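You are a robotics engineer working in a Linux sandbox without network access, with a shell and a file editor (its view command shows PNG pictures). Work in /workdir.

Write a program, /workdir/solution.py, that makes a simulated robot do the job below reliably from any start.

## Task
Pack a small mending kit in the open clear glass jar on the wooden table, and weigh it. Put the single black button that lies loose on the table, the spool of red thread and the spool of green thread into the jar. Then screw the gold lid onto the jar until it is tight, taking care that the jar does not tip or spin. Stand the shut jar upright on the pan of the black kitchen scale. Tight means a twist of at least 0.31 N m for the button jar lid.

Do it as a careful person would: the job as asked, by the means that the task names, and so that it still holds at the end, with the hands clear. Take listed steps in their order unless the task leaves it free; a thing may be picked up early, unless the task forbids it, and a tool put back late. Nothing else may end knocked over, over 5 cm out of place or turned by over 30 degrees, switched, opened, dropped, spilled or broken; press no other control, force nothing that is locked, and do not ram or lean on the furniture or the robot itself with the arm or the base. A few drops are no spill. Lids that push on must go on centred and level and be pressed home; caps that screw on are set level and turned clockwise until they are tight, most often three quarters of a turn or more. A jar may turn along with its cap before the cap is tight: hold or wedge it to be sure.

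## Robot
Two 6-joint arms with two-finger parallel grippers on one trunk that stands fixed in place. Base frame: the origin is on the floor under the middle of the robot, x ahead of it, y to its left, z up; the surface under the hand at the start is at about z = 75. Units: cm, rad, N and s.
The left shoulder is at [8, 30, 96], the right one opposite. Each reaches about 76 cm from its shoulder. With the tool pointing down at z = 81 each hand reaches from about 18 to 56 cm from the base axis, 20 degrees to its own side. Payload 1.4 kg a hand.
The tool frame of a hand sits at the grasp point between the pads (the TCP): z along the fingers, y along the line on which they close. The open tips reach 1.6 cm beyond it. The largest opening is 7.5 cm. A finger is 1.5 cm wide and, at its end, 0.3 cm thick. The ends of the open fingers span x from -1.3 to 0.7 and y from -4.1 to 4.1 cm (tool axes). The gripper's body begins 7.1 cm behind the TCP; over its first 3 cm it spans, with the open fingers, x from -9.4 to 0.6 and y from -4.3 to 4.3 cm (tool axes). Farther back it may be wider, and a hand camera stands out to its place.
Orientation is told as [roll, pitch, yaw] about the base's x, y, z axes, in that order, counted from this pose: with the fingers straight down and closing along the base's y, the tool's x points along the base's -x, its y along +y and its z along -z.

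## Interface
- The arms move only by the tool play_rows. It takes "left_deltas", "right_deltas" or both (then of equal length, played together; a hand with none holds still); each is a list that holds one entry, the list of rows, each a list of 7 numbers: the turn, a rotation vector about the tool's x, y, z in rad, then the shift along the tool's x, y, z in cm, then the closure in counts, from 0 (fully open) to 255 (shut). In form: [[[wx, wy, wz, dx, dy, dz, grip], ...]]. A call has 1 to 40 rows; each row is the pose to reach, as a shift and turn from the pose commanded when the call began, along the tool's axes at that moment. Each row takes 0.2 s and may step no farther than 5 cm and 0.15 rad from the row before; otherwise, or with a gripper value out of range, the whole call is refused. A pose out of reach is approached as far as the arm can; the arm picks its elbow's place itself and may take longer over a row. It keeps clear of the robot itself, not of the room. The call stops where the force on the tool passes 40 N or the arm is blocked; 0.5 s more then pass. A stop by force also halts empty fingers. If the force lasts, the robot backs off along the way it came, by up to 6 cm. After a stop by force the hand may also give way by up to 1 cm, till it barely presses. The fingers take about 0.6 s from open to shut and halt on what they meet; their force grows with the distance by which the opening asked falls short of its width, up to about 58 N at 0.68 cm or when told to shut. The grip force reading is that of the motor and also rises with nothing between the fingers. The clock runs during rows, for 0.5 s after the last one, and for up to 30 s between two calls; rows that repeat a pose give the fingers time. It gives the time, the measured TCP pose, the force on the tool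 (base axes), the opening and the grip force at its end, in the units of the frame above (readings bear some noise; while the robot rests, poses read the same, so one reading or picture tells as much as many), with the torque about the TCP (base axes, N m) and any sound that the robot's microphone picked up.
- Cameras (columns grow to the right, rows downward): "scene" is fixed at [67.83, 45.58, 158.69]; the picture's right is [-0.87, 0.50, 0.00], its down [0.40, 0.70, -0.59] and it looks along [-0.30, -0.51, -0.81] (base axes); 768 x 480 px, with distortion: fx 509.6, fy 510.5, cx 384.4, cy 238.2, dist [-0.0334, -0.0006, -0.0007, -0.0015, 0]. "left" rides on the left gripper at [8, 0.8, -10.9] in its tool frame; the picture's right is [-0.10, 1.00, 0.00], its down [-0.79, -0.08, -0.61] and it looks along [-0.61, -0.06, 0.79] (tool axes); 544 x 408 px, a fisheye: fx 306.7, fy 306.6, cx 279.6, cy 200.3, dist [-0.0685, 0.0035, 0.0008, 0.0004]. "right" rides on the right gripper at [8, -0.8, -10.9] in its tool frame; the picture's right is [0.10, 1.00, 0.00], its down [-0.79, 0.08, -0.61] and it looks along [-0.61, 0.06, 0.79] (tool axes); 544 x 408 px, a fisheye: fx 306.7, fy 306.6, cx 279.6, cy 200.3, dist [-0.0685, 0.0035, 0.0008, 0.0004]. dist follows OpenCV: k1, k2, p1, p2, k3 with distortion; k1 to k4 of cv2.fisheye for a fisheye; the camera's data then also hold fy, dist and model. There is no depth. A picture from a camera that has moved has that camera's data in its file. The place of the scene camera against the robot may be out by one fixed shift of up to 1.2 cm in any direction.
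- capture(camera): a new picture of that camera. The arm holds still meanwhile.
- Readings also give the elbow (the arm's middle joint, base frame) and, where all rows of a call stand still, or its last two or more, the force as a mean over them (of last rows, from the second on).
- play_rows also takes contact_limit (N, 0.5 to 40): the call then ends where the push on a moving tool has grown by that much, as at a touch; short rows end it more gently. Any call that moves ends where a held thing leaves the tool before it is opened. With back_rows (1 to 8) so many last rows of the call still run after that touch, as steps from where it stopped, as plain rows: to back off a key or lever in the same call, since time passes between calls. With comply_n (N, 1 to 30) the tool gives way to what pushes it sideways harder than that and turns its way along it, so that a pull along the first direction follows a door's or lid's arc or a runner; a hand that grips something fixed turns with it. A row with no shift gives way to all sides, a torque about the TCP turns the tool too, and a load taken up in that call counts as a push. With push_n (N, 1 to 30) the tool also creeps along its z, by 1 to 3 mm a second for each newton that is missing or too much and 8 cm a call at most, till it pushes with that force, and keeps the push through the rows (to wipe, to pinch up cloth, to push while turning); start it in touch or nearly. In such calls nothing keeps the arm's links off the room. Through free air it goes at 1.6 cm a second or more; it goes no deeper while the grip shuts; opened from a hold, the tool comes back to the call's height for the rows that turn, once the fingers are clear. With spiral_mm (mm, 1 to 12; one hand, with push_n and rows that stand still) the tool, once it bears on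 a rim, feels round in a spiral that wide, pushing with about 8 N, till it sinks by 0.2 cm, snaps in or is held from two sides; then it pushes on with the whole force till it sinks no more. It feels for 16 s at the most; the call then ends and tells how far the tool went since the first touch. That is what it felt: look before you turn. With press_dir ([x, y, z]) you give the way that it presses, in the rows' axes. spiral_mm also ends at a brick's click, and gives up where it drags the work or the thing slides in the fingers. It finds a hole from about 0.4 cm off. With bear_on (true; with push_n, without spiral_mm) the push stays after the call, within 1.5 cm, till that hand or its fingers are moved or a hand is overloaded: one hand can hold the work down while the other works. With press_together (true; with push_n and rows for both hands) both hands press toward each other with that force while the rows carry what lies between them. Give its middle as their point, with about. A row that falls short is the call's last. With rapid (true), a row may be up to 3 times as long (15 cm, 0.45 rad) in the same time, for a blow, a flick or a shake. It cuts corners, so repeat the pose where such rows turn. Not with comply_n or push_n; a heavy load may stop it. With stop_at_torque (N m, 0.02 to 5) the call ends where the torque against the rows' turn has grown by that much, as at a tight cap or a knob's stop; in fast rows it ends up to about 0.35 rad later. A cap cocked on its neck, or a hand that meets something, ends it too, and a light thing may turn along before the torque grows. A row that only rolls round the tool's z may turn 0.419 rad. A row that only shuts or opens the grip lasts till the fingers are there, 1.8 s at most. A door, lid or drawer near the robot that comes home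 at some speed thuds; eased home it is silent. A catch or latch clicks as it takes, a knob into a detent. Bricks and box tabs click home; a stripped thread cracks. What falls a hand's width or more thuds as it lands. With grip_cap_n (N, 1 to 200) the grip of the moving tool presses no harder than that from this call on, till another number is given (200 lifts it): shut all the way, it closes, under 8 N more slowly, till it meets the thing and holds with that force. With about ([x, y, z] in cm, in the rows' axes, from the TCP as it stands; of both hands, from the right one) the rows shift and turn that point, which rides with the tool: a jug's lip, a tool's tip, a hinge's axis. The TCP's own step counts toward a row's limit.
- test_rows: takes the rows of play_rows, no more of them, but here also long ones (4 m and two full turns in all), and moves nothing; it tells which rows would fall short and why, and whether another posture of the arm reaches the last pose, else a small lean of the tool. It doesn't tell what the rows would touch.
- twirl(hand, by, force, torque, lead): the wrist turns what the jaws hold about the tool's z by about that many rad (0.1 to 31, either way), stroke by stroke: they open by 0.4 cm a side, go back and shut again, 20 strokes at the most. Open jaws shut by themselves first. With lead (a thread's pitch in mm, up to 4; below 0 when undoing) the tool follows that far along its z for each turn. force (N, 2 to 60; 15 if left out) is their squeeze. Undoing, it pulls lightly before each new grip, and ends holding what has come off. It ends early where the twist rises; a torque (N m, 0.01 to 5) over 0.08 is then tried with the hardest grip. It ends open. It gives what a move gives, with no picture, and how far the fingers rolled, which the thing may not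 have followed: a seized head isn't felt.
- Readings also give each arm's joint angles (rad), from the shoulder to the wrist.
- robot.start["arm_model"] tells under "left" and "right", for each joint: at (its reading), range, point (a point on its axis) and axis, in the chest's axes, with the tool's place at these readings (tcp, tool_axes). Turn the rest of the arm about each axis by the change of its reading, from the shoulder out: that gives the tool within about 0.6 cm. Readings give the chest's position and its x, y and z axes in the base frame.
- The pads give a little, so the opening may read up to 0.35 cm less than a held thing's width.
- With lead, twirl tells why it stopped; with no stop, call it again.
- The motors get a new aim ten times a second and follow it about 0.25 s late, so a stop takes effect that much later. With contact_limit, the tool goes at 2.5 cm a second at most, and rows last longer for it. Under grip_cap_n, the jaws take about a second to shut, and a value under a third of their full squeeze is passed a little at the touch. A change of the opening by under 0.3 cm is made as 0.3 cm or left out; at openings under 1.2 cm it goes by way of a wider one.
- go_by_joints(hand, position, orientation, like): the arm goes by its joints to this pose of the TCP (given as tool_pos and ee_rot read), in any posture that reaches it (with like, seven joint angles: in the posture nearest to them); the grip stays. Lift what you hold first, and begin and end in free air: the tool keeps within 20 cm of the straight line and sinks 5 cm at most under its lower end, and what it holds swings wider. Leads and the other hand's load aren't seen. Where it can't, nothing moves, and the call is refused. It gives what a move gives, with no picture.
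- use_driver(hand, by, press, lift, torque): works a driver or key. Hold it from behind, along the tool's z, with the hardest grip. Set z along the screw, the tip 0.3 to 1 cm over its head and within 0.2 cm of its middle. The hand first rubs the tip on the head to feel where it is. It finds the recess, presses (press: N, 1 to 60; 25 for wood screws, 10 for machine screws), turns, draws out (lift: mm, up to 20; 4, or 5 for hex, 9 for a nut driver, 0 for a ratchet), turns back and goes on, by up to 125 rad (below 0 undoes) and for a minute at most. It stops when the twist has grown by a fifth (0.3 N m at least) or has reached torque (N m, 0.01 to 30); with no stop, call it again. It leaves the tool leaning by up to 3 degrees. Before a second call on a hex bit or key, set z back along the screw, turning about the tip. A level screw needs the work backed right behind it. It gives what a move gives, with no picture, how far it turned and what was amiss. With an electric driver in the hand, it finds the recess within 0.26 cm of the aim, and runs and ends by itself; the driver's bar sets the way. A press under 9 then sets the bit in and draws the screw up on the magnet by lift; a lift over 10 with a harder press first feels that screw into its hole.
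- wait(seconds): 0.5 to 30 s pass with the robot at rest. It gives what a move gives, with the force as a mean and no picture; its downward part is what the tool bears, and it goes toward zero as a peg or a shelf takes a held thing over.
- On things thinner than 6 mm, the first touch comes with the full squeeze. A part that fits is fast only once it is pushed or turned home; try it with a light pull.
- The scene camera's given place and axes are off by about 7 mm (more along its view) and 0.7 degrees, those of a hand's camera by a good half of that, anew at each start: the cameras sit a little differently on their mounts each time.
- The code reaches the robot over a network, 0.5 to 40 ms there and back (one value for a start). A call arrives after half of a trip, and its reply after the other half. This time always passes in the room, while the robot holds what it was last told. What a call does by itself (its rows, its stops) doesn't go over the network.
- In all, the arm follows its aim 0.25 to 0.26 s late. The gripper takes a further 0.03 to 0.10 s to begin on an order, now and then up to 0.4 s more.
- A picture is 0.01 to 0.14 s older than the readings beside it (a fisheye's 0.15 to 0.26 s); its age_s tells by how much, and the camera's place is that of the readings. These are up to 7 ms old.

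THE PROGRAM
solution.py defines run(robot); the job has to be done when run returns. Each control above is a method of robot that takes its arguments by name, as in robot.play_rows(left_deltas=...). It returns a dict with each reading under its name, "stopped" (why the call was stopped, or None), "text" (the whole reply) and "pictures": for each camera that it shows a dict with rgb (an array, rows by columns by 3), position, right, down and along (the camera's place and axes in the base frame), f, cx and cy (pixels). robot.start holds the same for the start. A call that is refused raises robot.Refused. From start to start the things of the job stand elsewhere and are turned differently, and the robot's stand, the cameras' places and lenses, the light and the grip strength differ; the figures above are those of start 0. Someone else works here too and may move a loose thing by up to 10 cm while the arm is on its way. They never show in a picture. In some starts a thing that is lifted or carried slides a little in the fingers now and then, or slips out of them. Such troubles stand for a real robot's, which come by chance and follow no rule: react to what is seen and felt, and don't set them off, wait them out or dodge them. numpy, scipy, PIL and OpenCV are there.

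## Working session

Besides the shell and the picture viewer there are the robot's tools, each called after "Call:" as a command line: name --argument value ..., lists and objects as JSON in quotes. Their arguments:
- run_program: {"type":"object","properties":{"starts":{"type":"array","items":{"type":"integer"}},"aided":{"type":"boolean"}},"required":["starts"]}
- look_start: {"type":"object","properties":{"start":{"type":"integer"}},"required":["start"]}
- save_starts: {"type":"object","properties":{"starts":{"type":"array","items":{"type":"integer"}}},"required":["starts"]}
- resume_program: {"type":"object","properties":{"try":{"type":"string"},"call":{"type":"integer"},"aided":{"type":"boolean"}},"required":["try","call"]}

Start 0 reads:
t: 0.0
left_tool_pos: [39.67, 29.95, 88.51]
left_ee_rot: [0.005, 0.0, -0.01]
left_force: [-1.0, -1.3, 0.7]
left_torque: [0.01, -0.01, 0.0]
left_gripper_width: 7.5
left_finger_force: 0.0
left_joint angles: [0.005, 0.466, 0.0, 1.627, 1.049, 1.576, -0.005]
left_elbow: [19.89, 29.89, 119.63]
right_tool_pos: [39.85, -30.33, 88.44]
right_ee_rot: [-0.005, -0.007, -0.002]
right_force: [0.0, -0.9, -0.1]
right_torque: [-0.05, 0.02, -0.02]
right_gripper_width: 7.5
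right_finger_force: 0.0
right_joint angles: [-0.005, 0.466, 0.0, 1.628, 1.04, 1.576, -0.005]
right_elbow: [19.9, -30.12, 119.6]
chest position: [-0.01, -0.02, 96.01]
chest axes: [[1.0, 0.0, 0.0], [0.0, 1.0, 0.0], [0.0, 0.0, 1.0]]
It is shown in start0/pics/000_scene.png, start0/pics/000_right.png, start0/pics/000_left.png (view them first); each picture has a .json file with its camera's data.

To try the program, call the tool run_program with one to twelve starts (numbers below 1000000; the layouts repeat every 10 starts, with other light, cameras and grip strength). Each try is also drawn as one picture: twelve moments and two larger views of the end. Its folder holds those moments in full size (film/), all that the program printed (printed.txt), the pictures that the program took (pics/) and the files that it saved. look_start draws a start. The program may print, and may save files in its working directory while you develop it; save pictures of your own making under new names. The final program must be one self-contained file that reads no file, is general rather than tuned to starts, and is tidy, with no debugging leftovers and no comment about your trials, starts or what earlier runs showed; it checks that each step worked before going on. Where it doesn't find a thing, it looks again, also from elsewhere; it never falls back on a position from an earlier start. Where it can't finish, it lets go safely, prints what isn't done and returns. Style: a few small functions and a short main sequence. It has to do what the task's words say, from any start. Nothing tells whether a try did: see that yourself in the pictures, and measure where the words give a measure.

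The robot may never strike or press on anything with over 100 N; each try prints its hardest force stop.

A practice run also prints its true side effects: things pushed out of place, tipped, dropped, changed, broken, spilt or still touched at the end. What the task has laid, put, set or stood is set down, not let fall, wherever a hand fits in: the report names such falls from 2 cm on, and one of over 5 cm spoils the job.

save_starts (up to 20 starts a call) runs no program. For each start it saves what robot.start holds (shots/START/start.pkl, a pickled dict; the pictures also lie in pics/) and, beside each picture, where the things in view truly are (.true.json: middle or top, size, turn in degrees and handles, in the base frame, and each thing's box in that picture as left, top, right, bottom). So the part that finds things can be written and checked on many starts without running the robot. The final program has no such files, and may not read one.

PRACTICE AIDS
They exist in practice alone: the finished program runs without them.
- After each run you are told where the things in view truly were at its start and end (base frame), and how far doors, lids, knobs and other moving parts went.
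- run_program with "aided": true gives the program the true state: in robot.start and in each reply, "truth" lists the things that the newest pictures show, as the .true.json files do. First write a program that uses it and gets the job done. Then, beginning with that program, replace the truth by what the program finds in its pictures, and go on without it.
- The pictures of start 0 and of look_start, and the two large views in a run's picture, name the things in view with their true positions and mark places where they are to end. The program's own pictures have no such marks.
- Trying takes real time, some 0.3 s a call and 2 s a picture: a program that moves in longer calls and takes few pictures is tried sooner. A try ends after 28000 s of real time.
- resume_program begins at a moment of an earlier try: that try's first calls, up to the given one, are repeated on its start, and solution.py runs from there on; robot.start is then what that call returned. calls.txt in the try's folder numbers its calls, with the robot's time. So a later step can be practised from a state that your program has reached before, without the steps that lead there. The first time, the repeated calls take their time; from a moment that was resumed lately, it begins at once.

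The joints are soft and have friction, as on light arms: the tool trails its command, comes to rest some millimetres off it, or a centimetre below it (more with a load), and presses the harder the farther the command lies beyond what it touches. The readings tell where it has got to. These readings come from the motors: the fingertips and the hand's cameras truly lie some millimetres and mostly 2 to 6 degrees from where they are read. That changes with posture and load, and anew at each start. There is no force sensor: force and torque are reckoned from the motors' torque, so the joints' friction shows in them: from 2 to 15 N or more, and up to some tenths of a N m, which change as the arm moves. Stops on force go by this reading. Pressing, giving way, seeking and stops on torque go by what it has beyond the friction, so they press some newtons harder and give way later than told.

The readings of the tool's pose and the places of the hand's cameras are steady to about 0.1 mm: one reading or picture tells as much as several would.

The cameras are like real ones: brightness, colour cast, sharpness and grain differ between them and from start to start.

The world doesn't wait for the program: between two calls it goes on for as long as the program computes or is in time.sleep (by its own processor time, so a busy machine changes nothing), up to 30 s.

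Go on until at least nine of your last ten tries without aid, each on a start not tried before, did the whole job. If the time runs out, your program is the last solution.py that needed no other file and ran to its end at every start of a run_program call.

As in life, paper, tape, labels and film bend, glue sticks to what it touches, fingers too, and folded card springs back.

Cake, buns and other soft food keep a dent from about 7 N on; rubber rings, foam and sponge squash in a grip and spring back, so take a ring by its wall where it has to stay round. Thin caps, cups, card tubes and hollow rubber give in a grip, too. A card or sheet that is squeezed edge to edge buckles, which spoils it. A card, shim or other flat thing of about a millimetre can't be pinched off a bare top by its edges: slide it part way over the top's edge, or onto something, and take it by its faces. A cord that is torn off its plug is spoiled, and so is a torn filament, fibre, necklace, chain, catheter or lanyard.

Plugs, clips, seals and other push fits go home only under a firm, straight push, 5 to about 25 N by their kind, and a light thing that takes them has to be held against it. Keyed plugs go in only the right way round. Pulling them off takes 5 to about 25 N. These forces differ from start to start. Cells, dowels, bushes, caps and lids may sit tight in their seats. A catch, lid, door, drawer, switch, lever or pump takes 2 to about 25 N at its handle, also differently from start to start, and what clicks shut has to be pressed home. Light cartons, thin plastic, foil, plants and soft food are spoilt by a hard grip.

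```bash
cd /workdir; ls -laR . | head -50; cat start0/pics/*.json; nproc; free -g; python3 -c "import cv2, numpy, scipy; print(cv2.__version__, numpy.__version__, scipy.__version__)"; pip list 2>/dev/null
```

```text
.:
total 16
drwxr-xr-x  4 agent agent 4096 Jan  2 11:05 .
drwxr-xr-x 22 root  root  4096 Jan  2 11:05 ..
drwxr-xr-x  2 agent agent 4096 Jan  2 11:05 pics
drwxr-xr-x  3 agent agent 4096 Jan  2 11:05 start0

./pics:
total 8
drwxr-xr-x 2 agent agent 4096 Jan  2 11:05 .
drwxr-xr-x 4 agent agent 4096 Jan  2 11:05 ..

./start0:
total 12
drwxr-xr-x 3 agent agent 4096 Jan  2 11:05 .
drwxr-xr-x 4 agent agent 4096 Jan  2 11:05 ..
drwxr-xr-x 2 agent agent 4096 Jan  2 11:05 pics

./start0/pics:
total 1320
drwxr-xr-x 2 agent agent   4096 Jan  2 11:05 .
drwxr-xr-x 3 agent agent   4096 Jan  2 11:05 ..
-rw-r--r-- 1 agent agent    272 Jan  1  1970 000_left.json
-rw-r--r-- 1 agent agent 282246 Jan  1  1970 000_left.png
-rw-r--r-- 1 agent agent    272 Jan  1  1970 000_right.json
-rw-r--r-- 1 agent agent 321168 Jan  1  1970 000_right.png
-rw-r--r-- 1 agent agent    276 Jan  1  1970 000_scene.json
-rw-r--r-- 1 agent agent 724122 Jan  1  1970 000_scene.png
{"position": [31.79, 30.72, 99.54], "right": [0.1073, 0.9943, 0.0052], "down": [0.7866, -0.0881, 0.6112], "along": [0.6081, -0.0615, -0.7915], "f": 306.7, "cx": 279.6, "cy": 200.3, "fy": 306.6, "dist": [-0.0685, 0.0035, 0.0008, 0.0004], "model": "fisheye", "age_s": 0.191}{"position": [31.77, -31.1, 99.53], "right": [-0.0963, 0.9954, -0.0066], "down": [0.7832, 0.0798, 0.6166], "along": [0.6143, 0.0542, -0.7872], "f": 306.7, "cx": 279.6, "cy": 200.3, "fy": 306.6, "dist": [-0.0685, 0.0035, 0.0008, 0.0004], "model": "fisheye", "age_s": 0.225}{"position": [67.83, 45.58, 158.69], "right": [-0.8657, 0.5005, 0.0], "down": [0.4035, 0.698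, -0.5916], "along": [-0.2961, -0.5122, -0.8062], "f": 509.6, "cx": 384.4, "cy": 238.2, "fy": 510.5, "dist": [-0.0334, -0.0006, -0.0007, -0.0015, 0], "model": "radial", "age_s": 0.059}2
               total        used        free      shared  buff/cache   available
Mem:               3           0           3           0           0           3
Swap:              0           0           0
4.12.0 2.3.5 1.16.1
```

View /workdir/start0/pics/000_scene.png

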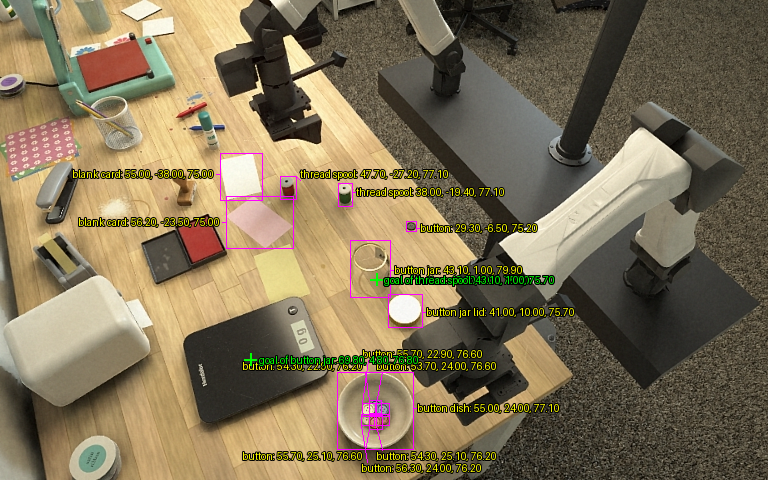

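View /workdir/start0/pics/000_right.png

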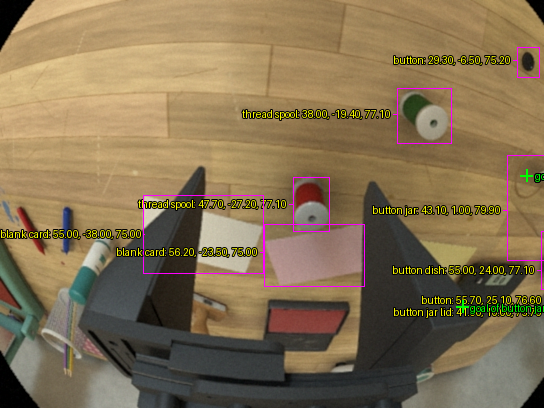

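View /workdir/start0/pics/000_left.png

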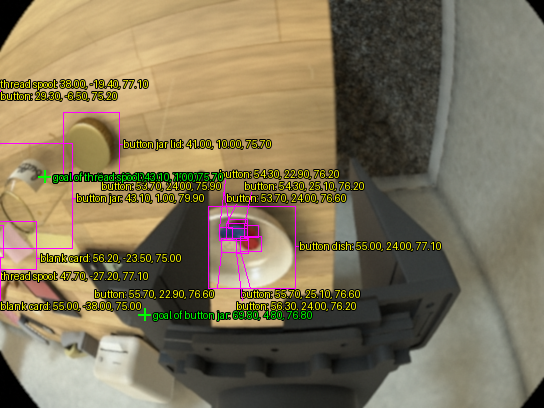

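Call:
save_starts --starts '[0,1,2,3,4,5,6,7,8,9,10,11,12,13,14,15,16,17,18,19]'

```text
shots/0: start.pkl, pics/000_scene.true.json, pics/000_right.true.json, pics/000_left.true.json
shots/1: start.pkl, pics/000_scene.true.json, pics/000_right.true.json, pics/000_left.true.json
shots/2: start.pkl, pics/000_scene.true.json, pics/000_right.true.json, pics/000_left.true.json
shots/3: start.pkl, pics/000_scene.true.json, pics/000_right.true.json, pics/000_left.true.json
shots/4: start.pkl, pics/000_scene.true.json, pics/000_right.true.json, pics/000_left.true.json
shots/5: start.pkl, pics/000_scene.true.json, pics/000_right.true.json, pics/000_left.true.json
shots/6: start.pkl, pics/000_scene.true.json, pics/000_right.true.json, pics/000_left.true.json
shots/7: start.pkl, pics/000_scene.true.json, pics/000_right.true.json, pics/000_left.true.json
shots/8: start.pkl, pics/000_scene.true.json, pics/000_right.true.json, pics/000_left.true.json
shots/9: start.pkl, pics/000_scene.true.json, pics/000_right.true.json, pics/000_left.true.json
shots/10: start.pkl, pics/000_scene.true.json, pics/000_right.true.json, pics/000_left.true.json
shots/11: start.pkl, pics/000_scene.true.json, pics/000_right.true.json, pics/000_left.true.json
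shots/12: start.pkl, pics/000_scene.true.json, pics/000_right.true.json, pics/000_left.true.json
shots/13: start.pkl, pics/000_scene.true.json, pics/000_right.true.json, pics/000_left.true.json
shots/14: start.pkl, pics/000_scene.true.json, pics/000_right.true.json, pics/000_left.true.json
shots/15: start.pkl, pics/000_scene.true.json, pics/000_right.true.json, pics/000_left.true.json
shots/16: start.pkl, pics/000_scene.true.json, pics/000_right.true.json, pics/000_left.true.json
shots/17: start.pkl, pics/000_scene.true.json, pics/000_right.true.json, pics/000_left.true.json
shots/18: start.pkl, pics/000_scene.true.json, pics/000_right.true.json, pics/000_left.true.json
shots/19: start.pkl, pics/000_scene.true.json, pics/000_right.true.json, pics/000_left.true.json
```

```bash
cd /workdir; ls shots/0/pics; cat shots/0/pics/000_scene.true.json; echo; python3 -c "
import pickle
s=pickle.load(open('shots/0/start.pkl','rb'))
for k,v in s.items():
    if k=='pictures':
        for c,p in v.items(): print(c,{a:(b if a!='rgb' else b.shape) for a,b in p.items()})
    else: print(k,repr(v))
"
```

```text
000_left.json
000_left.png
000_left.true.json
000_right.json
000_right.png
000_right.true.json
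000_scene.json
000_scene.png
000_scene.true.json
{"time_s": 0.0, "things": [{"name": "button", "centre": [29.3, -6.5, 75.2], "size": [2.2, 2.1, 0.4], "yaw": 44.0, "tilt": 0, "foot_top_z": [75.0, 75.4], "box": [406, 221, 416, 231]}, {"name": "button jar", "centre": [43.1, 1.0, 79.9], "size": [7.2, 7.2, 9.8], "yaw": -104.0, "tilt": 0, "foot_top_z": [75.0, 84.8], "box": [350, 240, 390, 297]}, {"name": "thread spool", "centre": [47.7, -27.2, 77.1], "size": [2.8, 2.8, 4.3], "yaw": 169.0, "tilt": 0, "foot_top_z": [75.0, 79.3], "box": [280, 176, 296, 199]}, {"name": "thread spool", "centre": [38.0, -19.4, 77.1], "size": [2.8, 2.8, 4.3], "yaw": -147.0, "tilt": 0, "foot_top_z": [75.0, 79.3], "box": [338, 183, 352, 206]}, {"name": "kitchen scale pan", "top": [69.8, 4.8, 76.8], "size": [14.6, 14.0], "yaw": -96.0}, {"name": "button", "centre": [53.7, 24.0, 76.6], "size": [2.2, 2.1, 0.4], "yaw": 116.0, "tilt": 0, "foot_top_z": [76.4, 76.8], "box": [376, 403, 389, 416]}, {"name": "button", "centre": [54.3, 25.1, 76.2], "size": [2.2, 2.1, 0.4], "yaw": 5.0, "tilt": 0, "foot_top_z": [76.1, 76.4], "box": [376, 414, 389, 425]}, {"name": "button", "centre": [53.7, 24.0, 75.9], "size": [2.2, 2.1, 0.4], "yaw": 180.0, "tilt": 0, "foot_top_z": [75.7, 76.1]}, {"name": "button dish", "centre": [55.0, 24.0, 77.1], "size": [12.0, 11.7, 4.1], "yaw": -180.0, "tilt": 0, "foot_top_z": [75.0, 79.1], "box": [337, 372, 413, 449]}, {"name": "button", "centre": [54.3, 22.9, 76.2], "size": [2.2, 2.1, 0.4], "yaw": -69.0, "tilt": 0, "foot_top_z": [76.1, 76.4], "box": [369, 400, 381, 413]}, {"name": "button", "centre": [55.7, 25.1, 76.6], "size": [2.2, 2.1, 0.4], "yaw": 79.0, "tilt": 0, "foot_top_z": [76.4, 76.8], "box": [369, 415, 382, 429]}, {"name": "button", "centre": [55.7, 22.9, 76.6], "size": [2.2, 2.1,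 0.4], "yaw": 42.0, "tilt": 0, "foot_top_z": [76.4, 76.8], "box": [362, 403, 375, 416]}, {"name": "button", "centre": [56.3, 24.0, 76.2], "size": [2.2, 2.1, 0.4], "yaw": -32.0, "tilt": 0, "foot_top_z": [76.1, 76.4], "box": [361, 414, 374, 425]}, {"name": "blank card", "centre": [55.0, -38.0, 75.0], "size": [12.7, 7.6, 0.0], "yaw": -102.0, "tilt": 0, "foot_top_z": [75.0, 75.0], "box": [220, 153, 262, 200]}, {"name": "blank card", "centre": [56.2, -23.5, 75.0], "size": [12.7, 7.6, 0.0], "yaw": -71.0, "tilt": 0, "foot_top_z": [75.0, 75.0], "box": [226, 196, 293, 248]}, {"name": "button jar lid", "centre": [41.0, 10.0, 75.7], "size": [6.1, 6.1, 1.5], "yaw": -180.0, "tilt": 0, "foot_top_z": [75.0, 76.5], "box": [388, 294, 422, 327]}]}
stopped None
text 't: 0.0\nleft_tool_pos: [39.67, 29.95, 88.51]\nleft_ee_rot: [0.005, 0.0, -0.01]\nleft_force: [-1.0, -1.3, 0.7]\nleft_torque: [0.01, -0.01, 0.0]\nleft_gripper_width: 7.5\nleft_finger_force: 0.0\nleft_joint angles: [0.005, 0.466, 0.0, 1.627, 1.049, 1.576, -0.005]\nleft_elbow: [19.89, 29.89, 119.63]\nright_tool_pos: [39.85, -30.33, 88.44]\nright_ee_rot: [-0.005, -0.007, -0.002]\nright_force: [0.0, -0.9, -0.1]\nright_torque: [-0.05, 0.02, -0.02]\nright_gripper_width: 7.5\nright_finger_force: 0.0\nright_joint angles: [-0.005, 0.466, 0.0, 1.628, 1.04, 1.576, -0.005]\nright_elbow: [19.9, -30.12, 119.6]\nchest position: [-0.01, -0.02, 96.01]\nchest axes: [[1.0, 0.0, 0.0], [0.0, 1.0, 0.0], [0.0, 0.0, 1.0]]'
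t 0.0
left_tool_pos [39.67, 29.95, 88.51]
left_ee_rot [0.005, 0.0, -0.01]
left_force [-1.0, -1.3, 0.7]
left_torque [0.01, -0.01, 0.0]
left_gripper_width 7.5
left_finger_force 0.0
left_joint angles [0.005, 0.466, 0.0, 1.627, 1.049, 1.576, -0.005]
left_elbow [19.89, 29.89, 119.63]
right_tool_pos [39.85, -30.33, 88.44]
right_ee_rot [-0.005, -0.007, -0.002]
right_force [0.0, -0.9, -0.1]
right_torque [-0.05, 0.02, -0.02]
right_gripper_width 7.5
right_finger_force 0.0
right_joint angles [-0.005, 0.466, 0.0, 1.628, 1.04, 1.576, -0.005]
right_elbow [19.9, -30.12, 119.6]
chest position [-0.01, -0.02, 96.01]
chest axes [[1.0, 0.0, 0.0], [0.0, 1.0, 0.0], [0.0, 0.0, 1.0]]
scene {'position': array([ 67.83,  45.58, 158.69]), 'right': array([-0.8657,  0.5005,  0.    ]), 'down': array([ 0.4035,  0.698 , -0.5916]), 'along': array([-0.2961, -0.5122, -0.8062]), 'f': 509.6, 'cx': 384.4, 'cy': 238.2, 'fy': 510.5, 'dist': array([-0.0334, -0.0006, -0.0007, -0.0015,  0.    ]), 'model': 'radial', 'age_s': 0.059, 'rgb': (480, 768, 3)}
right {'position': array([ 31.77, -31.1 ,  99.53]), 'right': array([-0.0963,  0.9954, -0.0066]), 'down': array([0.7832, 0.0798, 0.6166]), 'along': array([ 0.6143,  0.0542, -0.7872]), 'f': 306.7, 'cx': 279.6, 'cy': 200.3, 'fy': 306.6, 'dist': array([-0.0685,  0.0035,  0.0008,  0.0004]), 'model': 'fisheye', 'age_s': 0.225, 'rgb': (408, 544, 3)}
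left {'position': array([31.79, 30.72, 99.54]), 'right': array([0.1073, 0.9943, 0.0052]), 'down': array([ 0.7866, -0.0881,  0.6112]), 'along': array([ 0.6081, -0.0615, -0.7915]), 'f': 306.7, 'cx': 279.6, 'cy': 200.3, 'fy': 306.6, 'dist': array([-0.0685,  0.0035,  0.0008,  0.0004]), 'model': 'fisheye', 'age_s': 0.191, 'rgb': (408, 544, 3)}
arm_model {'left': {'at': [0.00506, 0.46583, 0.0, 1.62752, 1.04877, 1.57603, -0.00541], 'range': [[-2.58309, 3.01942], [-1.53589, 2.05949], [0.0, 0.0], [0.03491, 3.05433], [-1.53589, 1.53589], [0.03491, 3.10669], [-2.05949, 2.05949]], 'point': [[6.0, 30.0, -4.09], [8.0, 29.99, 0.0], [8.0, 29.99, 0.0], [19.86, 29.93, 23.59], [44.08, 29.81, 16.56], [48.03, 29.79, 9.16], [44.08, 29.83, 5.63]], 'axis': [[0.0, 0.0, -1.0], [0.005, 1.0, 0.0], [0.0, 0.0, 0.0], [0.005, 1.0, 0.0], [0.005, 1.0, 0.0], [1.0, -0.005, -0.0005], [0.0005, -0.0052, 1.0]], 'slides': [False, False, False, False, False, False, False], 'tcp': [39.67, 29.94, -7.47], 'tool_axes': [[-0.9999, 0.0104, 0.0005], [0.0104, 0.9999, 0.0052], [-0.0005, 0.0052, -1.0]]}, 'right': {'at': [-0.00576, 0.46618, 0.0, 1.62909, 1.04004, 1.57656, -0.00454], 'range': [[-2.58309, 3.01942], [-1.53589, 2.05949], [0.0, 0.0], [0.03491, 3.05433], [-1.53589, 1.53589], [0.03491, 3.10669], [-2.05949, 2.05949]], 'point': [[6.0, -30.0, -4.09], [8.0, -30.01, 0.0], [8.0, -30.01, 0.0], [19.86, -30.08, 23.58], [44.08, -30.22, 16.51], [48.07, -30.25, 9.13], [44.14, -30.24, 5.58]], 'axis': [[0.0, 0.0, 1.0], [0.0058, 1.0, 0.0], [0.0, 0.0, 0.0], [0.0058, 1.0, 0.0], [0.0058, 1.0, 0.0], [-1.0, 0.0058, -0.0062], [0.0062, -0.0058, -1.0]], 'slides': [False, False, False, False, False, False, False], 'tcp': [39.83, -30.31, -7.55], 'tool_axes': [[-1.0, 0.0014, -0.0062], [0.0014, 1.0, -0.0058], [0.0062, -0.0058, -1.0]]}}
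```

```bash
cd /workdir; python3 -c "
import json
for i in range(20):
    t=json.load(open(f'shots/{i}/pics/000_scene.true.json'))
    print(i, type(t))
    break
"; mkdir -p v; python3 -c "
import cv2,numpy as np
for k in range(3):
    ims=[cv2.imread(f'shots/{i}/pics/000_scene.png') for i in range(4*k,4*k+4)]
    cv2.imwrite(f'v/m{k}.png',np.vstack([np.hstack(ims[:2]),np.hstack(ims[2:])]))
"
```

```text
0 <class 'dict'>
```

View /workdir/v/m0.png

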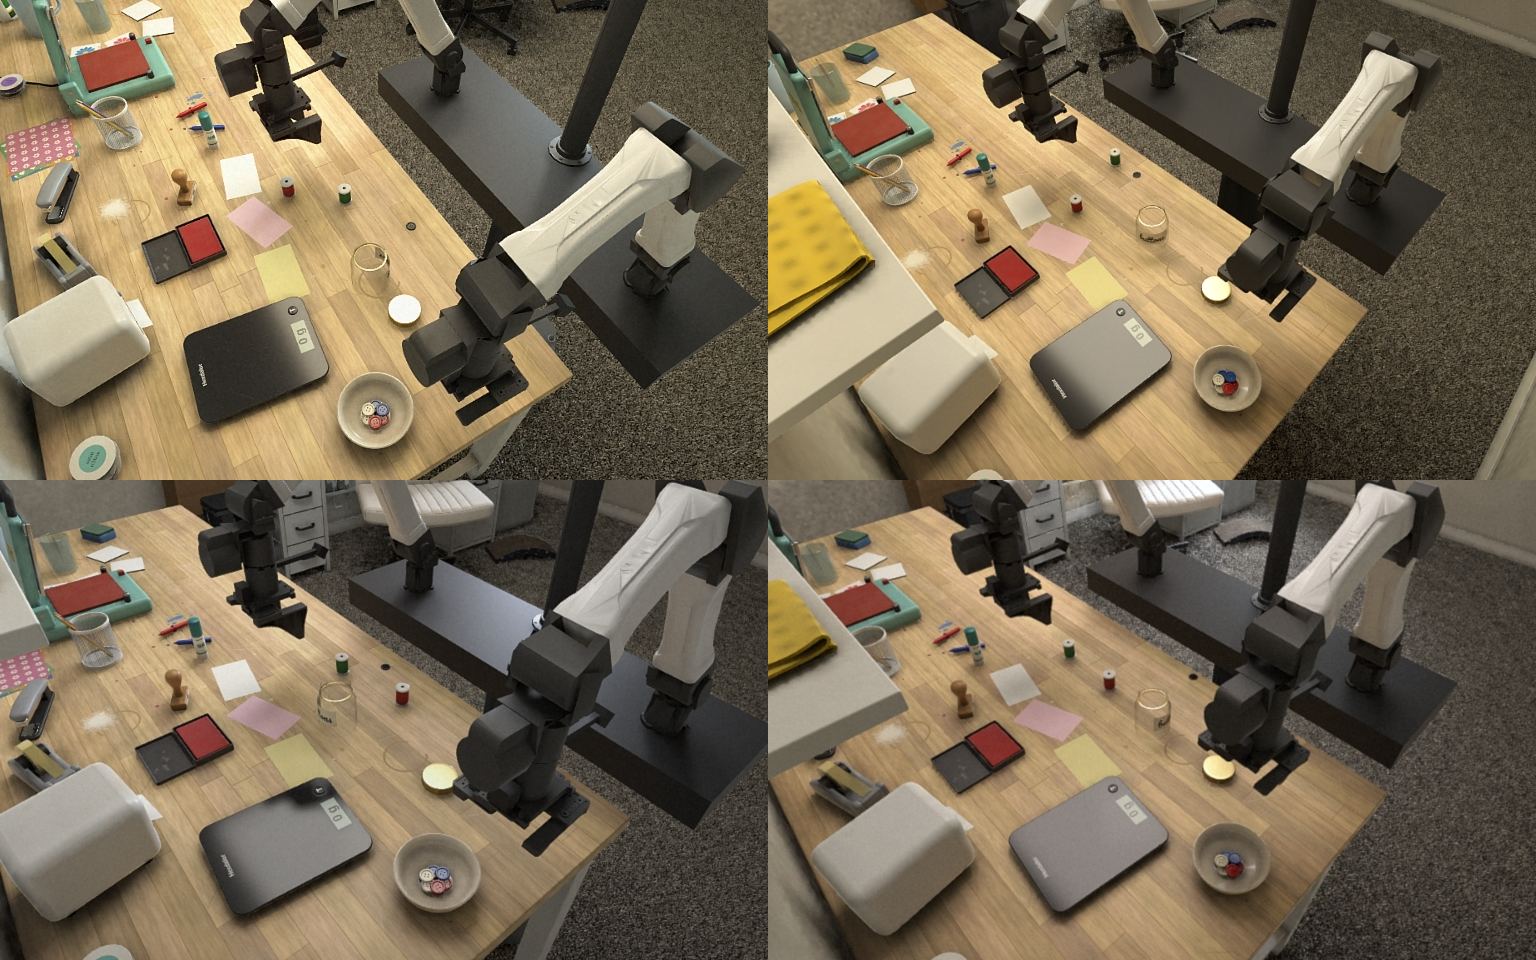

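View /workdir/v/m1.png

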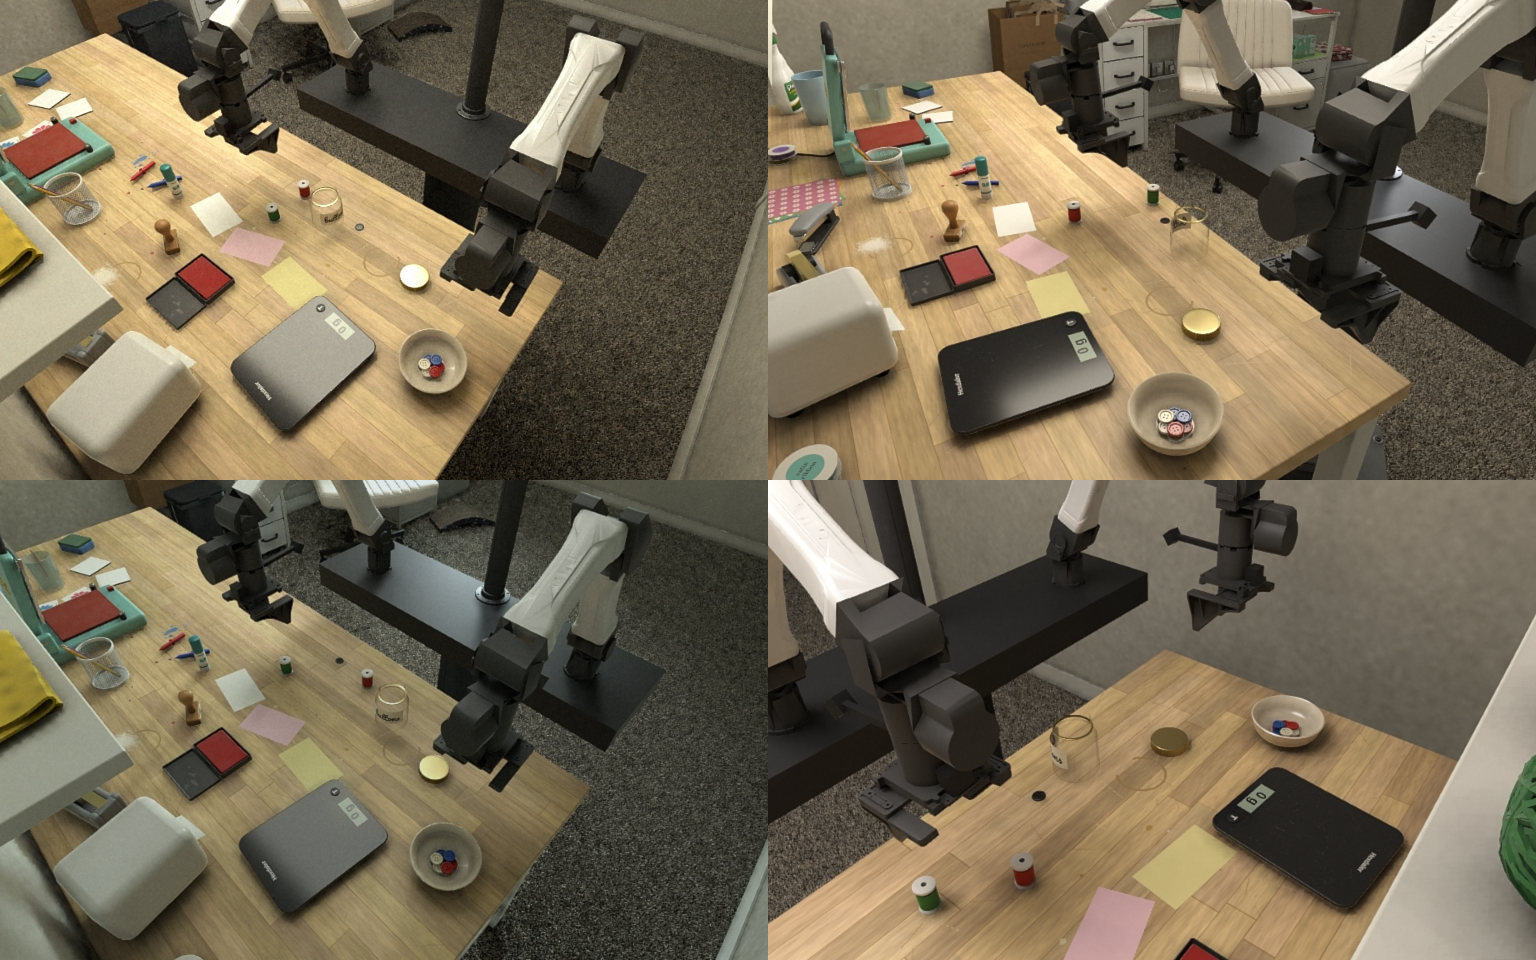

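View /workdir/v/m2.png

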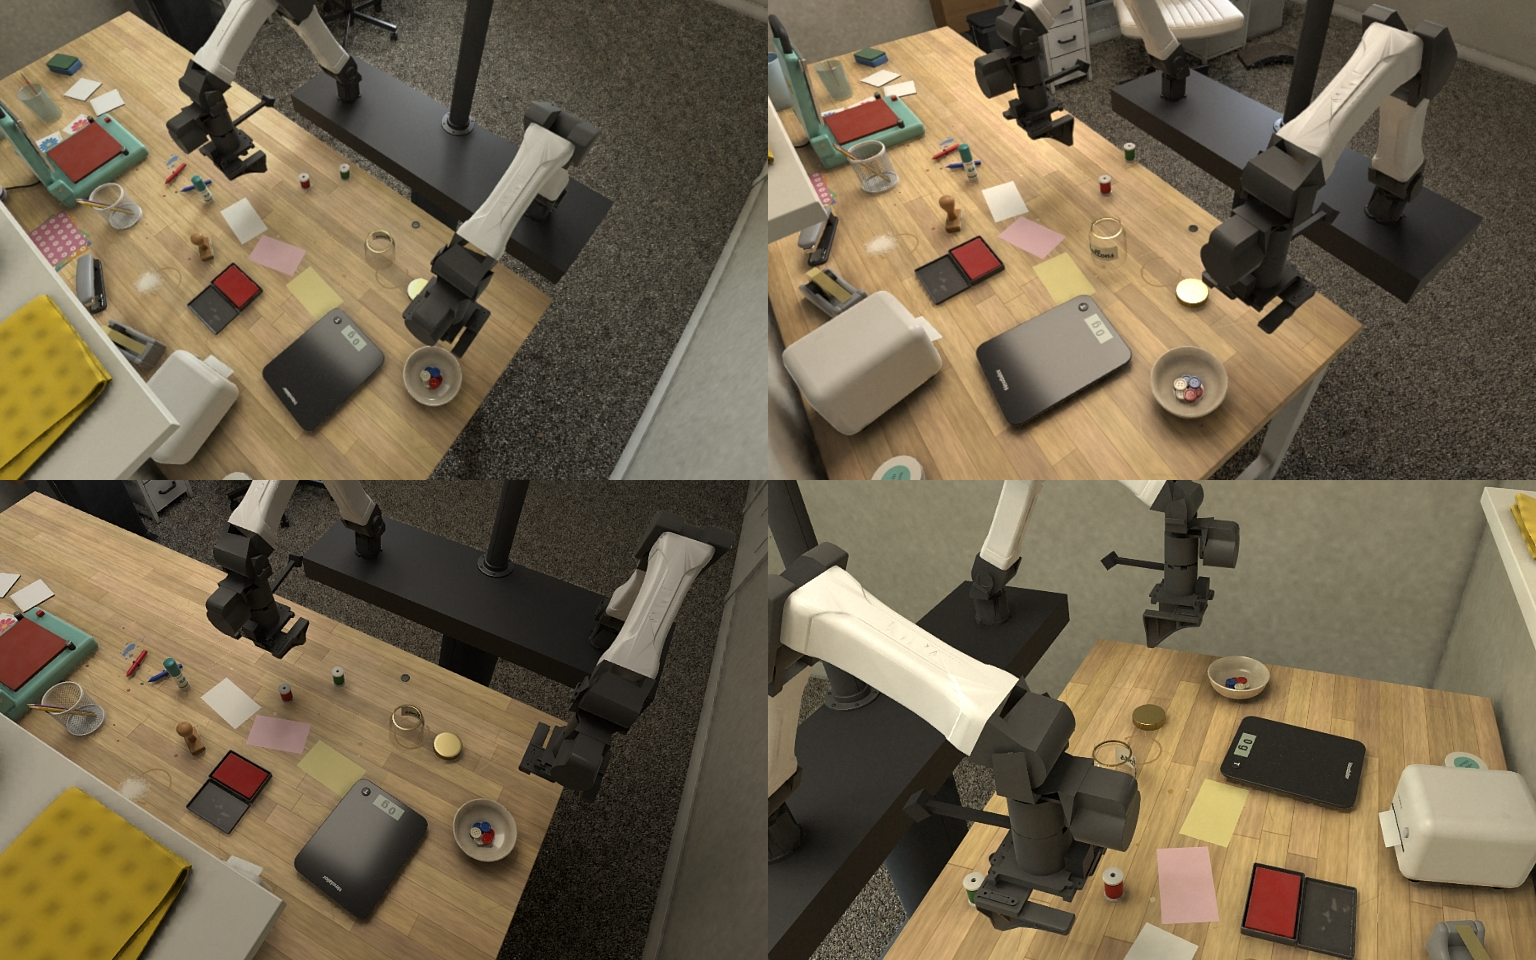

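```bash
cd /workdir; python3 -c "
import json,pickle
for i in range(20):
    t=json.load(open(f'shots/{i}/pics/000_scene.true.json'))['things']
    s=pickle.load(open(f'shots/{i}/start.pkl','rb'))
    print(i, 'cam',s['pictures']['scene']['position'], 'chest',s['chest position'],s['left_tool_pos'],s['right_tool_pos'])
    o=[]
    for th in t:
        c=th.get('centre',th.get('top'))
        if th['name']=='button' and c[2]>75.5: continue
        if th['name']=='blank card': continue
        o.append(f\"{th['name'].replace('button ','').replace('thread ','').replace('kitchen ','')} {c} {th['size'] if i<2 or 'scale' in th['name'] else ''} {th['yaw'] if 'scale' in th['name'] or 'jar' in th['name'] else ''}\")
    print('    ','; '.join(sorted(o)))
"
```

```text
0 cam [ 67.83  45.58 158.69] chest [-0.01, -0.02, 96.01] [39.67, 29.95, 88.51] [39.85, -30.33, 88.44]
     button [29.3, -6.5, 75.2] [2.2, 2.1, 0.4] ; dish [55.0, 24.0, 77.1] [12.0, 11.7, 4.1] ; jar [43.1, 1.0, 79.9] [7.2, 7.2, 9.8] -104.0; jar lid [41.0, 10.0, 75.7] [6.1, 6.1, 1.5] -180.0; scale pan [69.8, 4.8, 76.8] [14.6, 14.0] -96.0; spool [38.0, -19.4, 77.1] [2.8, 2.8, 4.3] ; spool [47.7, -27.2, 77.1] [2.8, 2.8, 4.3] 
1 cam [ 85.5   45.86 154.42] chest [-0.0, 0.01, 96.0] [39.7, 30.24, 88.55] [39.81, -29.88, 88.41]
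     button [28.6, -16.9, 75.2] [2.2, 2.1, 0.4] ; dish [55.0, 34.0, 77.1] [12.0, 11.7, 4.1] ; glue stick [57.0, -40.0, 79.8] [2.5, 2.4, 9.7] ; jar [40.7, 0.9, 79.9] [7.2, 7.2, 9.8] 133.0; jar lid [41.0, 20.0, 75.7] [6.1, 6.1, 1.5] -180.0; scale pan [69.8, 14.8, 76.8] [14.6, 14.0] -96.0; spool [29.6, -23.9, 77.1] [2.8, 2.8, 4.3] ; spool [47.1, -18.0, 77.1] [2.8, 2.8, 4.3] 
2 cam [ 82.06  51.7  141.62] chest [-0.0, 0.01, 95.99] [39.66, 29.67, 88.55] [39.71, -30.07, 88.43]
     button [22.4, -21.6, 75.2]  ; dish [50.0, 24.0, 77.1]  ; jar [41.3, -12.4, 79.9]  83.0; scale pan [64.8, 4.8, 76.8] [14.6, 14.0] -96.0; spool [27.6, -9.9, 77.1]  ; spool [30.9, -25.8, 77.1]  
3 cam [ 85.39  52.4  145.66] chest [-0.01, -0.02, 96.0] [39.33, 29.92, 89.05] [39.76, -30.32, 88.43]
     button [19.1, -1.9, 75.2]  ; dish [50.0, 34.0, 77.1]  ; glue stick [52.0, -40.0, 79.8]  ; jar [37.2, 3.3, 79.9]  -161.0; jar lid [36.0, 20.0, 75.7]  -180.0; scale pan [64.8, 14.8, 76.8] [14.6, 14.0] -96.0; spool [35.0, -27.3, 77.1]  ; spool [35.5, -12.1, 77.1]  
4 cam [ 85.72  43.13 151.  ] chest [-0.01, -0.0, 96.0] [39.78, 30.19, 88.55] [39.75, -29.98, 88.46]
     button [37.1, -3.4, 75.2]  ; dish [55.0, 29.0, 77.1]  ; jar [40.3, -10.2, 79.9]  172.0; jar lid [41.0, 15.0, 75.7]  -180.0; scale pan [69.8, 9.8, 76.8] [14.6, 14.0] -96.0; spool [37.5, -20.5, 77.1]  ; spool [47.5, -20.5, 77.1]  
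5 cam [ 86.18  61.97 133.42] chest [0.02, -0.02, 96.0] [39.29, 29.88, 89.13] [39.73, -29.96, 88.23]
     button [33.3, -20.7, 75.2]  ; dish [60.0, 24.0, 77.1]  ; jar [35.5, -8.7, 79.9]  22.0; jar lid [46.0, 10.0, 75.7]  -180.0; scale pan [74.8, 4.8, 76.8] [14.6, 14.0] -96.0; spool [31.6, -28.4, 77.1]  ; spool [49.5, -30.0, 77.1]  
6 cam [ 87.03  49.67 149.56] chest [0.0, -0.01, 95.99] [39.71, 30.04, 88.58] [39.76, -29.99, 88.45]
     button [31.7, -18.6, 75.2]  ; dish [55.0, 34.0, 77.1]  ; glue stick [57.0, -40.0, 79.8]  ; jar [37.0, 4.4, 79.9]  114.0; jar lid [41.0, 20.0, 75.7]  -180.0; scale pan [69.8, 14.8, 76.8] [14.6, 14.0] -96.0; spool [33.1, -7.2, 77.1]  ; spool [43.6, -24.5, 77.1]  
7 cam [ 91.25 -55.86 140.96] chest [-0.01, -0.0, 95.98] [39.73, 30.22, 88.56] [39.68, -30.26, 88.43]
     button [37.6, -11.6, 75.2]  ; dish [60.0, 24.0, 77.1]  ; glue stick [62.0, -50.0, 79.8]  ; jar [37.8, -3.5, 79.9]  -36.0; jar lid [46.0, 10.0, 75.7]  -180.0; scale pan [74.8, 4.8, 76.8] [14.6, 14.0] -96.0; spool [40.9, -33.7, 77.1]  ; spool [47.6, -23.9, 77.1]  
8 cam [ 69.07  39.41 165.6 ] chest [-0.02, 0.0, 96.0] [39.53, 30.32, 88.74] [39.69, -30.07, 88.47]
     button [22.0, 7.5, 75.2]  ; dish [50.0, 34.0, 77.1]  ; glue stick [52.0, -40.0, 79.8]  ; jar [35.1, 6.7, 79.9]  -80.0; jar lid [36.0, 20.0, 75.7]  -180.0; scale pan [64.8, 14.8, 76.8] [14.6, 14.0] -96.0; spool [22.4, -17.2, 77.1]  ; spool [31.7, -23.3, 77.1]  
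9 cam [ 82.74  53.88 146.25] chest [-0.0, 0.0, 96.01] [39.72, 30.22, 88.51] [39.8, -29.96, 88.43]
     button [28.3, 1.9, 75.2]  ; dish [55.0, 29.0, 77.1]  ; jar [47.1, -2.9, 79.9]  115.0; jar lid [41.0, 15.0, 75.7]  -180.0; scale pan [69.8, 9.8, 76.8] [14.6, 14.0] -96.0; spool [23.1, -26.9, 77.1]  ; spool [35.5, -20.1, 77.1]  
10 cam [ 86.34  20.74 161.07] chest [0.0, -0.0, 96.01] [39.63, 30.34, 88.47] [39.82, -29.9, 88.45]
     button [29.3, -6.5, 75.2]  ; dish [55.0, 24.0, 77.1]  ; jar [43.1, 1.0, 79.9]  -104.0; jar lid [41.0, 10.0, 75.7]  -180.0; scale pan [69.8, 4.8, 76.8] [14.6, 14.0] -96.0; spool [38.0, -19.4, 77.1]  ; spool [47.7, -27.2, 77.1]  
11 cam [ 66.2  -66.06 146.76] chest [-0.01, -0.02, 96.0] [39.69, 29.77, 88.51] [39.82, -29.89, 88.44]
     button [28.6, -16.9, 75.2]  ; dish [55.0, 34.0, 77.1]  ; glue stick [57.0, -40.0, 79.8]  ; jar [40.7, 0.9, 79.9]  133.0; jar lid [41.0, 20.0, 75.7]  -180.0; scale pan [69.8, 14.8, 76.8] [14.6, 14.0] -96.0; spool [29.6, -23.9, 77.1]  ; spool [47.1, -18.0, 77.1]  
12 cam [ 82.02  30.67 157.02] chest [-0.01, -0.01, 95.99] [39.61, 30.06, 88.51] [39.74, -30.08, 88.44]
     button [22.4, -21.6, 75.2]  ; dish [50.0, 24.0, 77.1]  ; jar [41.3, -12.4, 79.9]  83.0; jar lid [36.0, 10.0, 75.7]  -180.0; scale pan [64.8, 4.8, 76.8] [14.6, 14.0] -96.0; spool [27.6, -9.9, 77.1]  ; spool [30.9, -25.8, 77.1]  
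13 cam [ 78.22  32.06 164.95] chest [-0.01, 0.01, 96.01] [39.4, 29.97, 89.2] [39.75, -30.31, 88.43]
     button [19.1, -1.9, 75.2]  ; dish [50.0, 34.0, 77.1]  ; glue stick [52.0, -40.0, 79.8]  ; jar [37.2, 3.3, 79.9]  -161.0; jar lid [36.0, 20.0, 75.7]  -180.0; scale pan [64.8, 14.8, 76.8] [14.6, 14.0] -96.0; spool [35.0, -27.3, 77.1]  ; spool [35.5, -12.1, 77.1]  
14 cam [ 77.54  36.85 159.76] chest [0.01, 0.0, 96.02] [39.77, 29.81, 88.56] [39.75, -30.29, 88.46]
     button [37.1, -3.4, 75.2]  ; dish [55.0, 29.0, 77.1]  ; glue stick [57.0, -45.0, 79.8]  ; jar [40.3, -10.2, 79.9]  172.0; jar lid [41.0, 15.0, 75.7]  -180.0; scale pan [69.8, 9.8, 76.8] [14.6, 14.0] -96.0; spool [37.5, -20.5, 77.1]  ; spool [47.5, -20.5, 77.1]  
15 cam [ 74.78  61.21 143.08] chest [0.01, -0.01, 96.01] [39.24, 29.91, 89.14] [39.71, -29.94, 88.25]
     button [33.3, -20.7, 75.2]  ; dish [60.0, 24.0, 77.1]  ; jar [35.5, -8.7, 79.9]  22.0; jar lid [46.0, 10.0, 75.7]  -180.0; scale pan [74.8, 4.8, 76.8] [14.6, 14.0] -96.0; spool [31.6, -28.4, 77.1]  ; spool [49.5, -30.0, 77.1]  
16 cam [ 89.69  43.37 152.46] chest [-0.0, 0.0, 96.0] [39.74, 30.2, 88.57] [39.78, -30.07, 88.43]
     button [31.7, -18.6, 75.2]  ; dish [55.0, 34.0, 77.1]  ; glue stick [57.0, -40.0, 79.8]  ; jar [37.0, 4.4, 79.9]  114.0; jar lid [41.0, 20.0, 75.7]  -180.0; scale pan [69.8, 14.8, 76.8] [14.6, 14.0] -96.0; spool [33.1, -7.2, 77.1]  ; spool [43.6, -24.5, 77.1]  
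17 cam [ 81.51  60.57 136.64] chest [-0.0, -0.01, 96.01] [39.68, 30.24, 88.48] [39.69, -29.94, 88.44]
     button [37.6, -11.6, 75.2]  ; dish [60.0, 24.0, 77.1]  ; jar [37.8, -3.5, 79.9]  -36.0; jar lid [46.0, 10.0, 75.7]  -180.0; scale pan [74.8, 4.8, 76.8] [14.6, 14.0] -96.0; spool [40.9, -33.7, 77.1]  ; spool [47.6, -23.9, 77.1]  
18 cam [ 25.35  71.35 146.14] chest [-0.01, 0.02, 96.01] [39.47, 29.92, 88.67] [39.67, -30.3, 88.45]
     button [22.0, 7.5, 75.2]  ; dish [50.0, 34.0, 77.1]  ; glue stick [52.0, -40.0, 79.8]  ; jar [35.1, 6.7, 79.9]  -80.0; jar lid [36.0, 20.0, 75.7]  -180.0; scale pan [64.8, 14.8, 76.8] [14.6, 14.0] -96.0; spool [22.4, -17.2, 77.1]  ; spool [31.7, -23.3, 77.1]  
19 cam [ 82.48  30.6  162.31] chest [-0.01, -0.02, 95.98] [39.78, 29.95, 88.57] [39.79, -30.08, 88.4]
     button [28.3, 1.9, 75.2]  ; dish [55.0, 29.0, 77.1]  ; jar [47.1, -2.9, 79.9]  115.0; jar lid [41.0, 15.0, 75.7]  -180.0; scale pan [69.8, 9.8, 76.8] [14.6, 14.0] -96.0; spool [23.1, -26.9, 77.1]  ; spool [35.5, -20.1, 77.1]  
```

```bash
cd /workdir; python3 -c "
import cv2,numpy as np,json
tiles=[]
for i in range(20):
    im=cv2.imread(f'shots/{i}/pics/000_scene.png')
    t=json.load(open(f'shots/{i}/pics/000_scene.true.json'))['things']
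    b=[x for x in t if x['name']=='button jar'][0].get('box',[100,100,200,200])
    cx,cy=(b[0]+b[2])//2,(b[1]+b[3])//2
    tiles.append(cv2.resize(im[cy-45:cy+45,cx-40:cx+40],None,fx=3.5,fy=3.5,interpolation=cv2.INTER_CUBIC))
cv2.imwrite('v/jars.png',np.vstack([np.hstack(tiles[5*k:5*k+5]) for k in range(4)]))
a=[cv2.imread(f'shots/{i}/pics/000_right.png') for i in (2,4,5)]
b=[cv2.imread(f'shots/{i}/pics/000_left.png') for i in (2,4,5)]
cv2.imwrite('v/h.png',np.vstack([np.hstack(a),np.hstack(b)]))
im=cv2.imread('shots/7/pics/000_scene.png'); im2=cv2.imread('shots/11/pics/000_scene.png')
f=lambda x:cv2.resize(np.clip(255*(x/255.)**0.55,0,255).astype('uint8'),None,fx=4,fy=4,interpolation=cv2.INTER_CUBIC)
cv2.imwrite('v/g.png',np.hstack([f(im[0:180,370:550]),f(im2[0:180,320:500])]))
"
```

```text
(no output)
```

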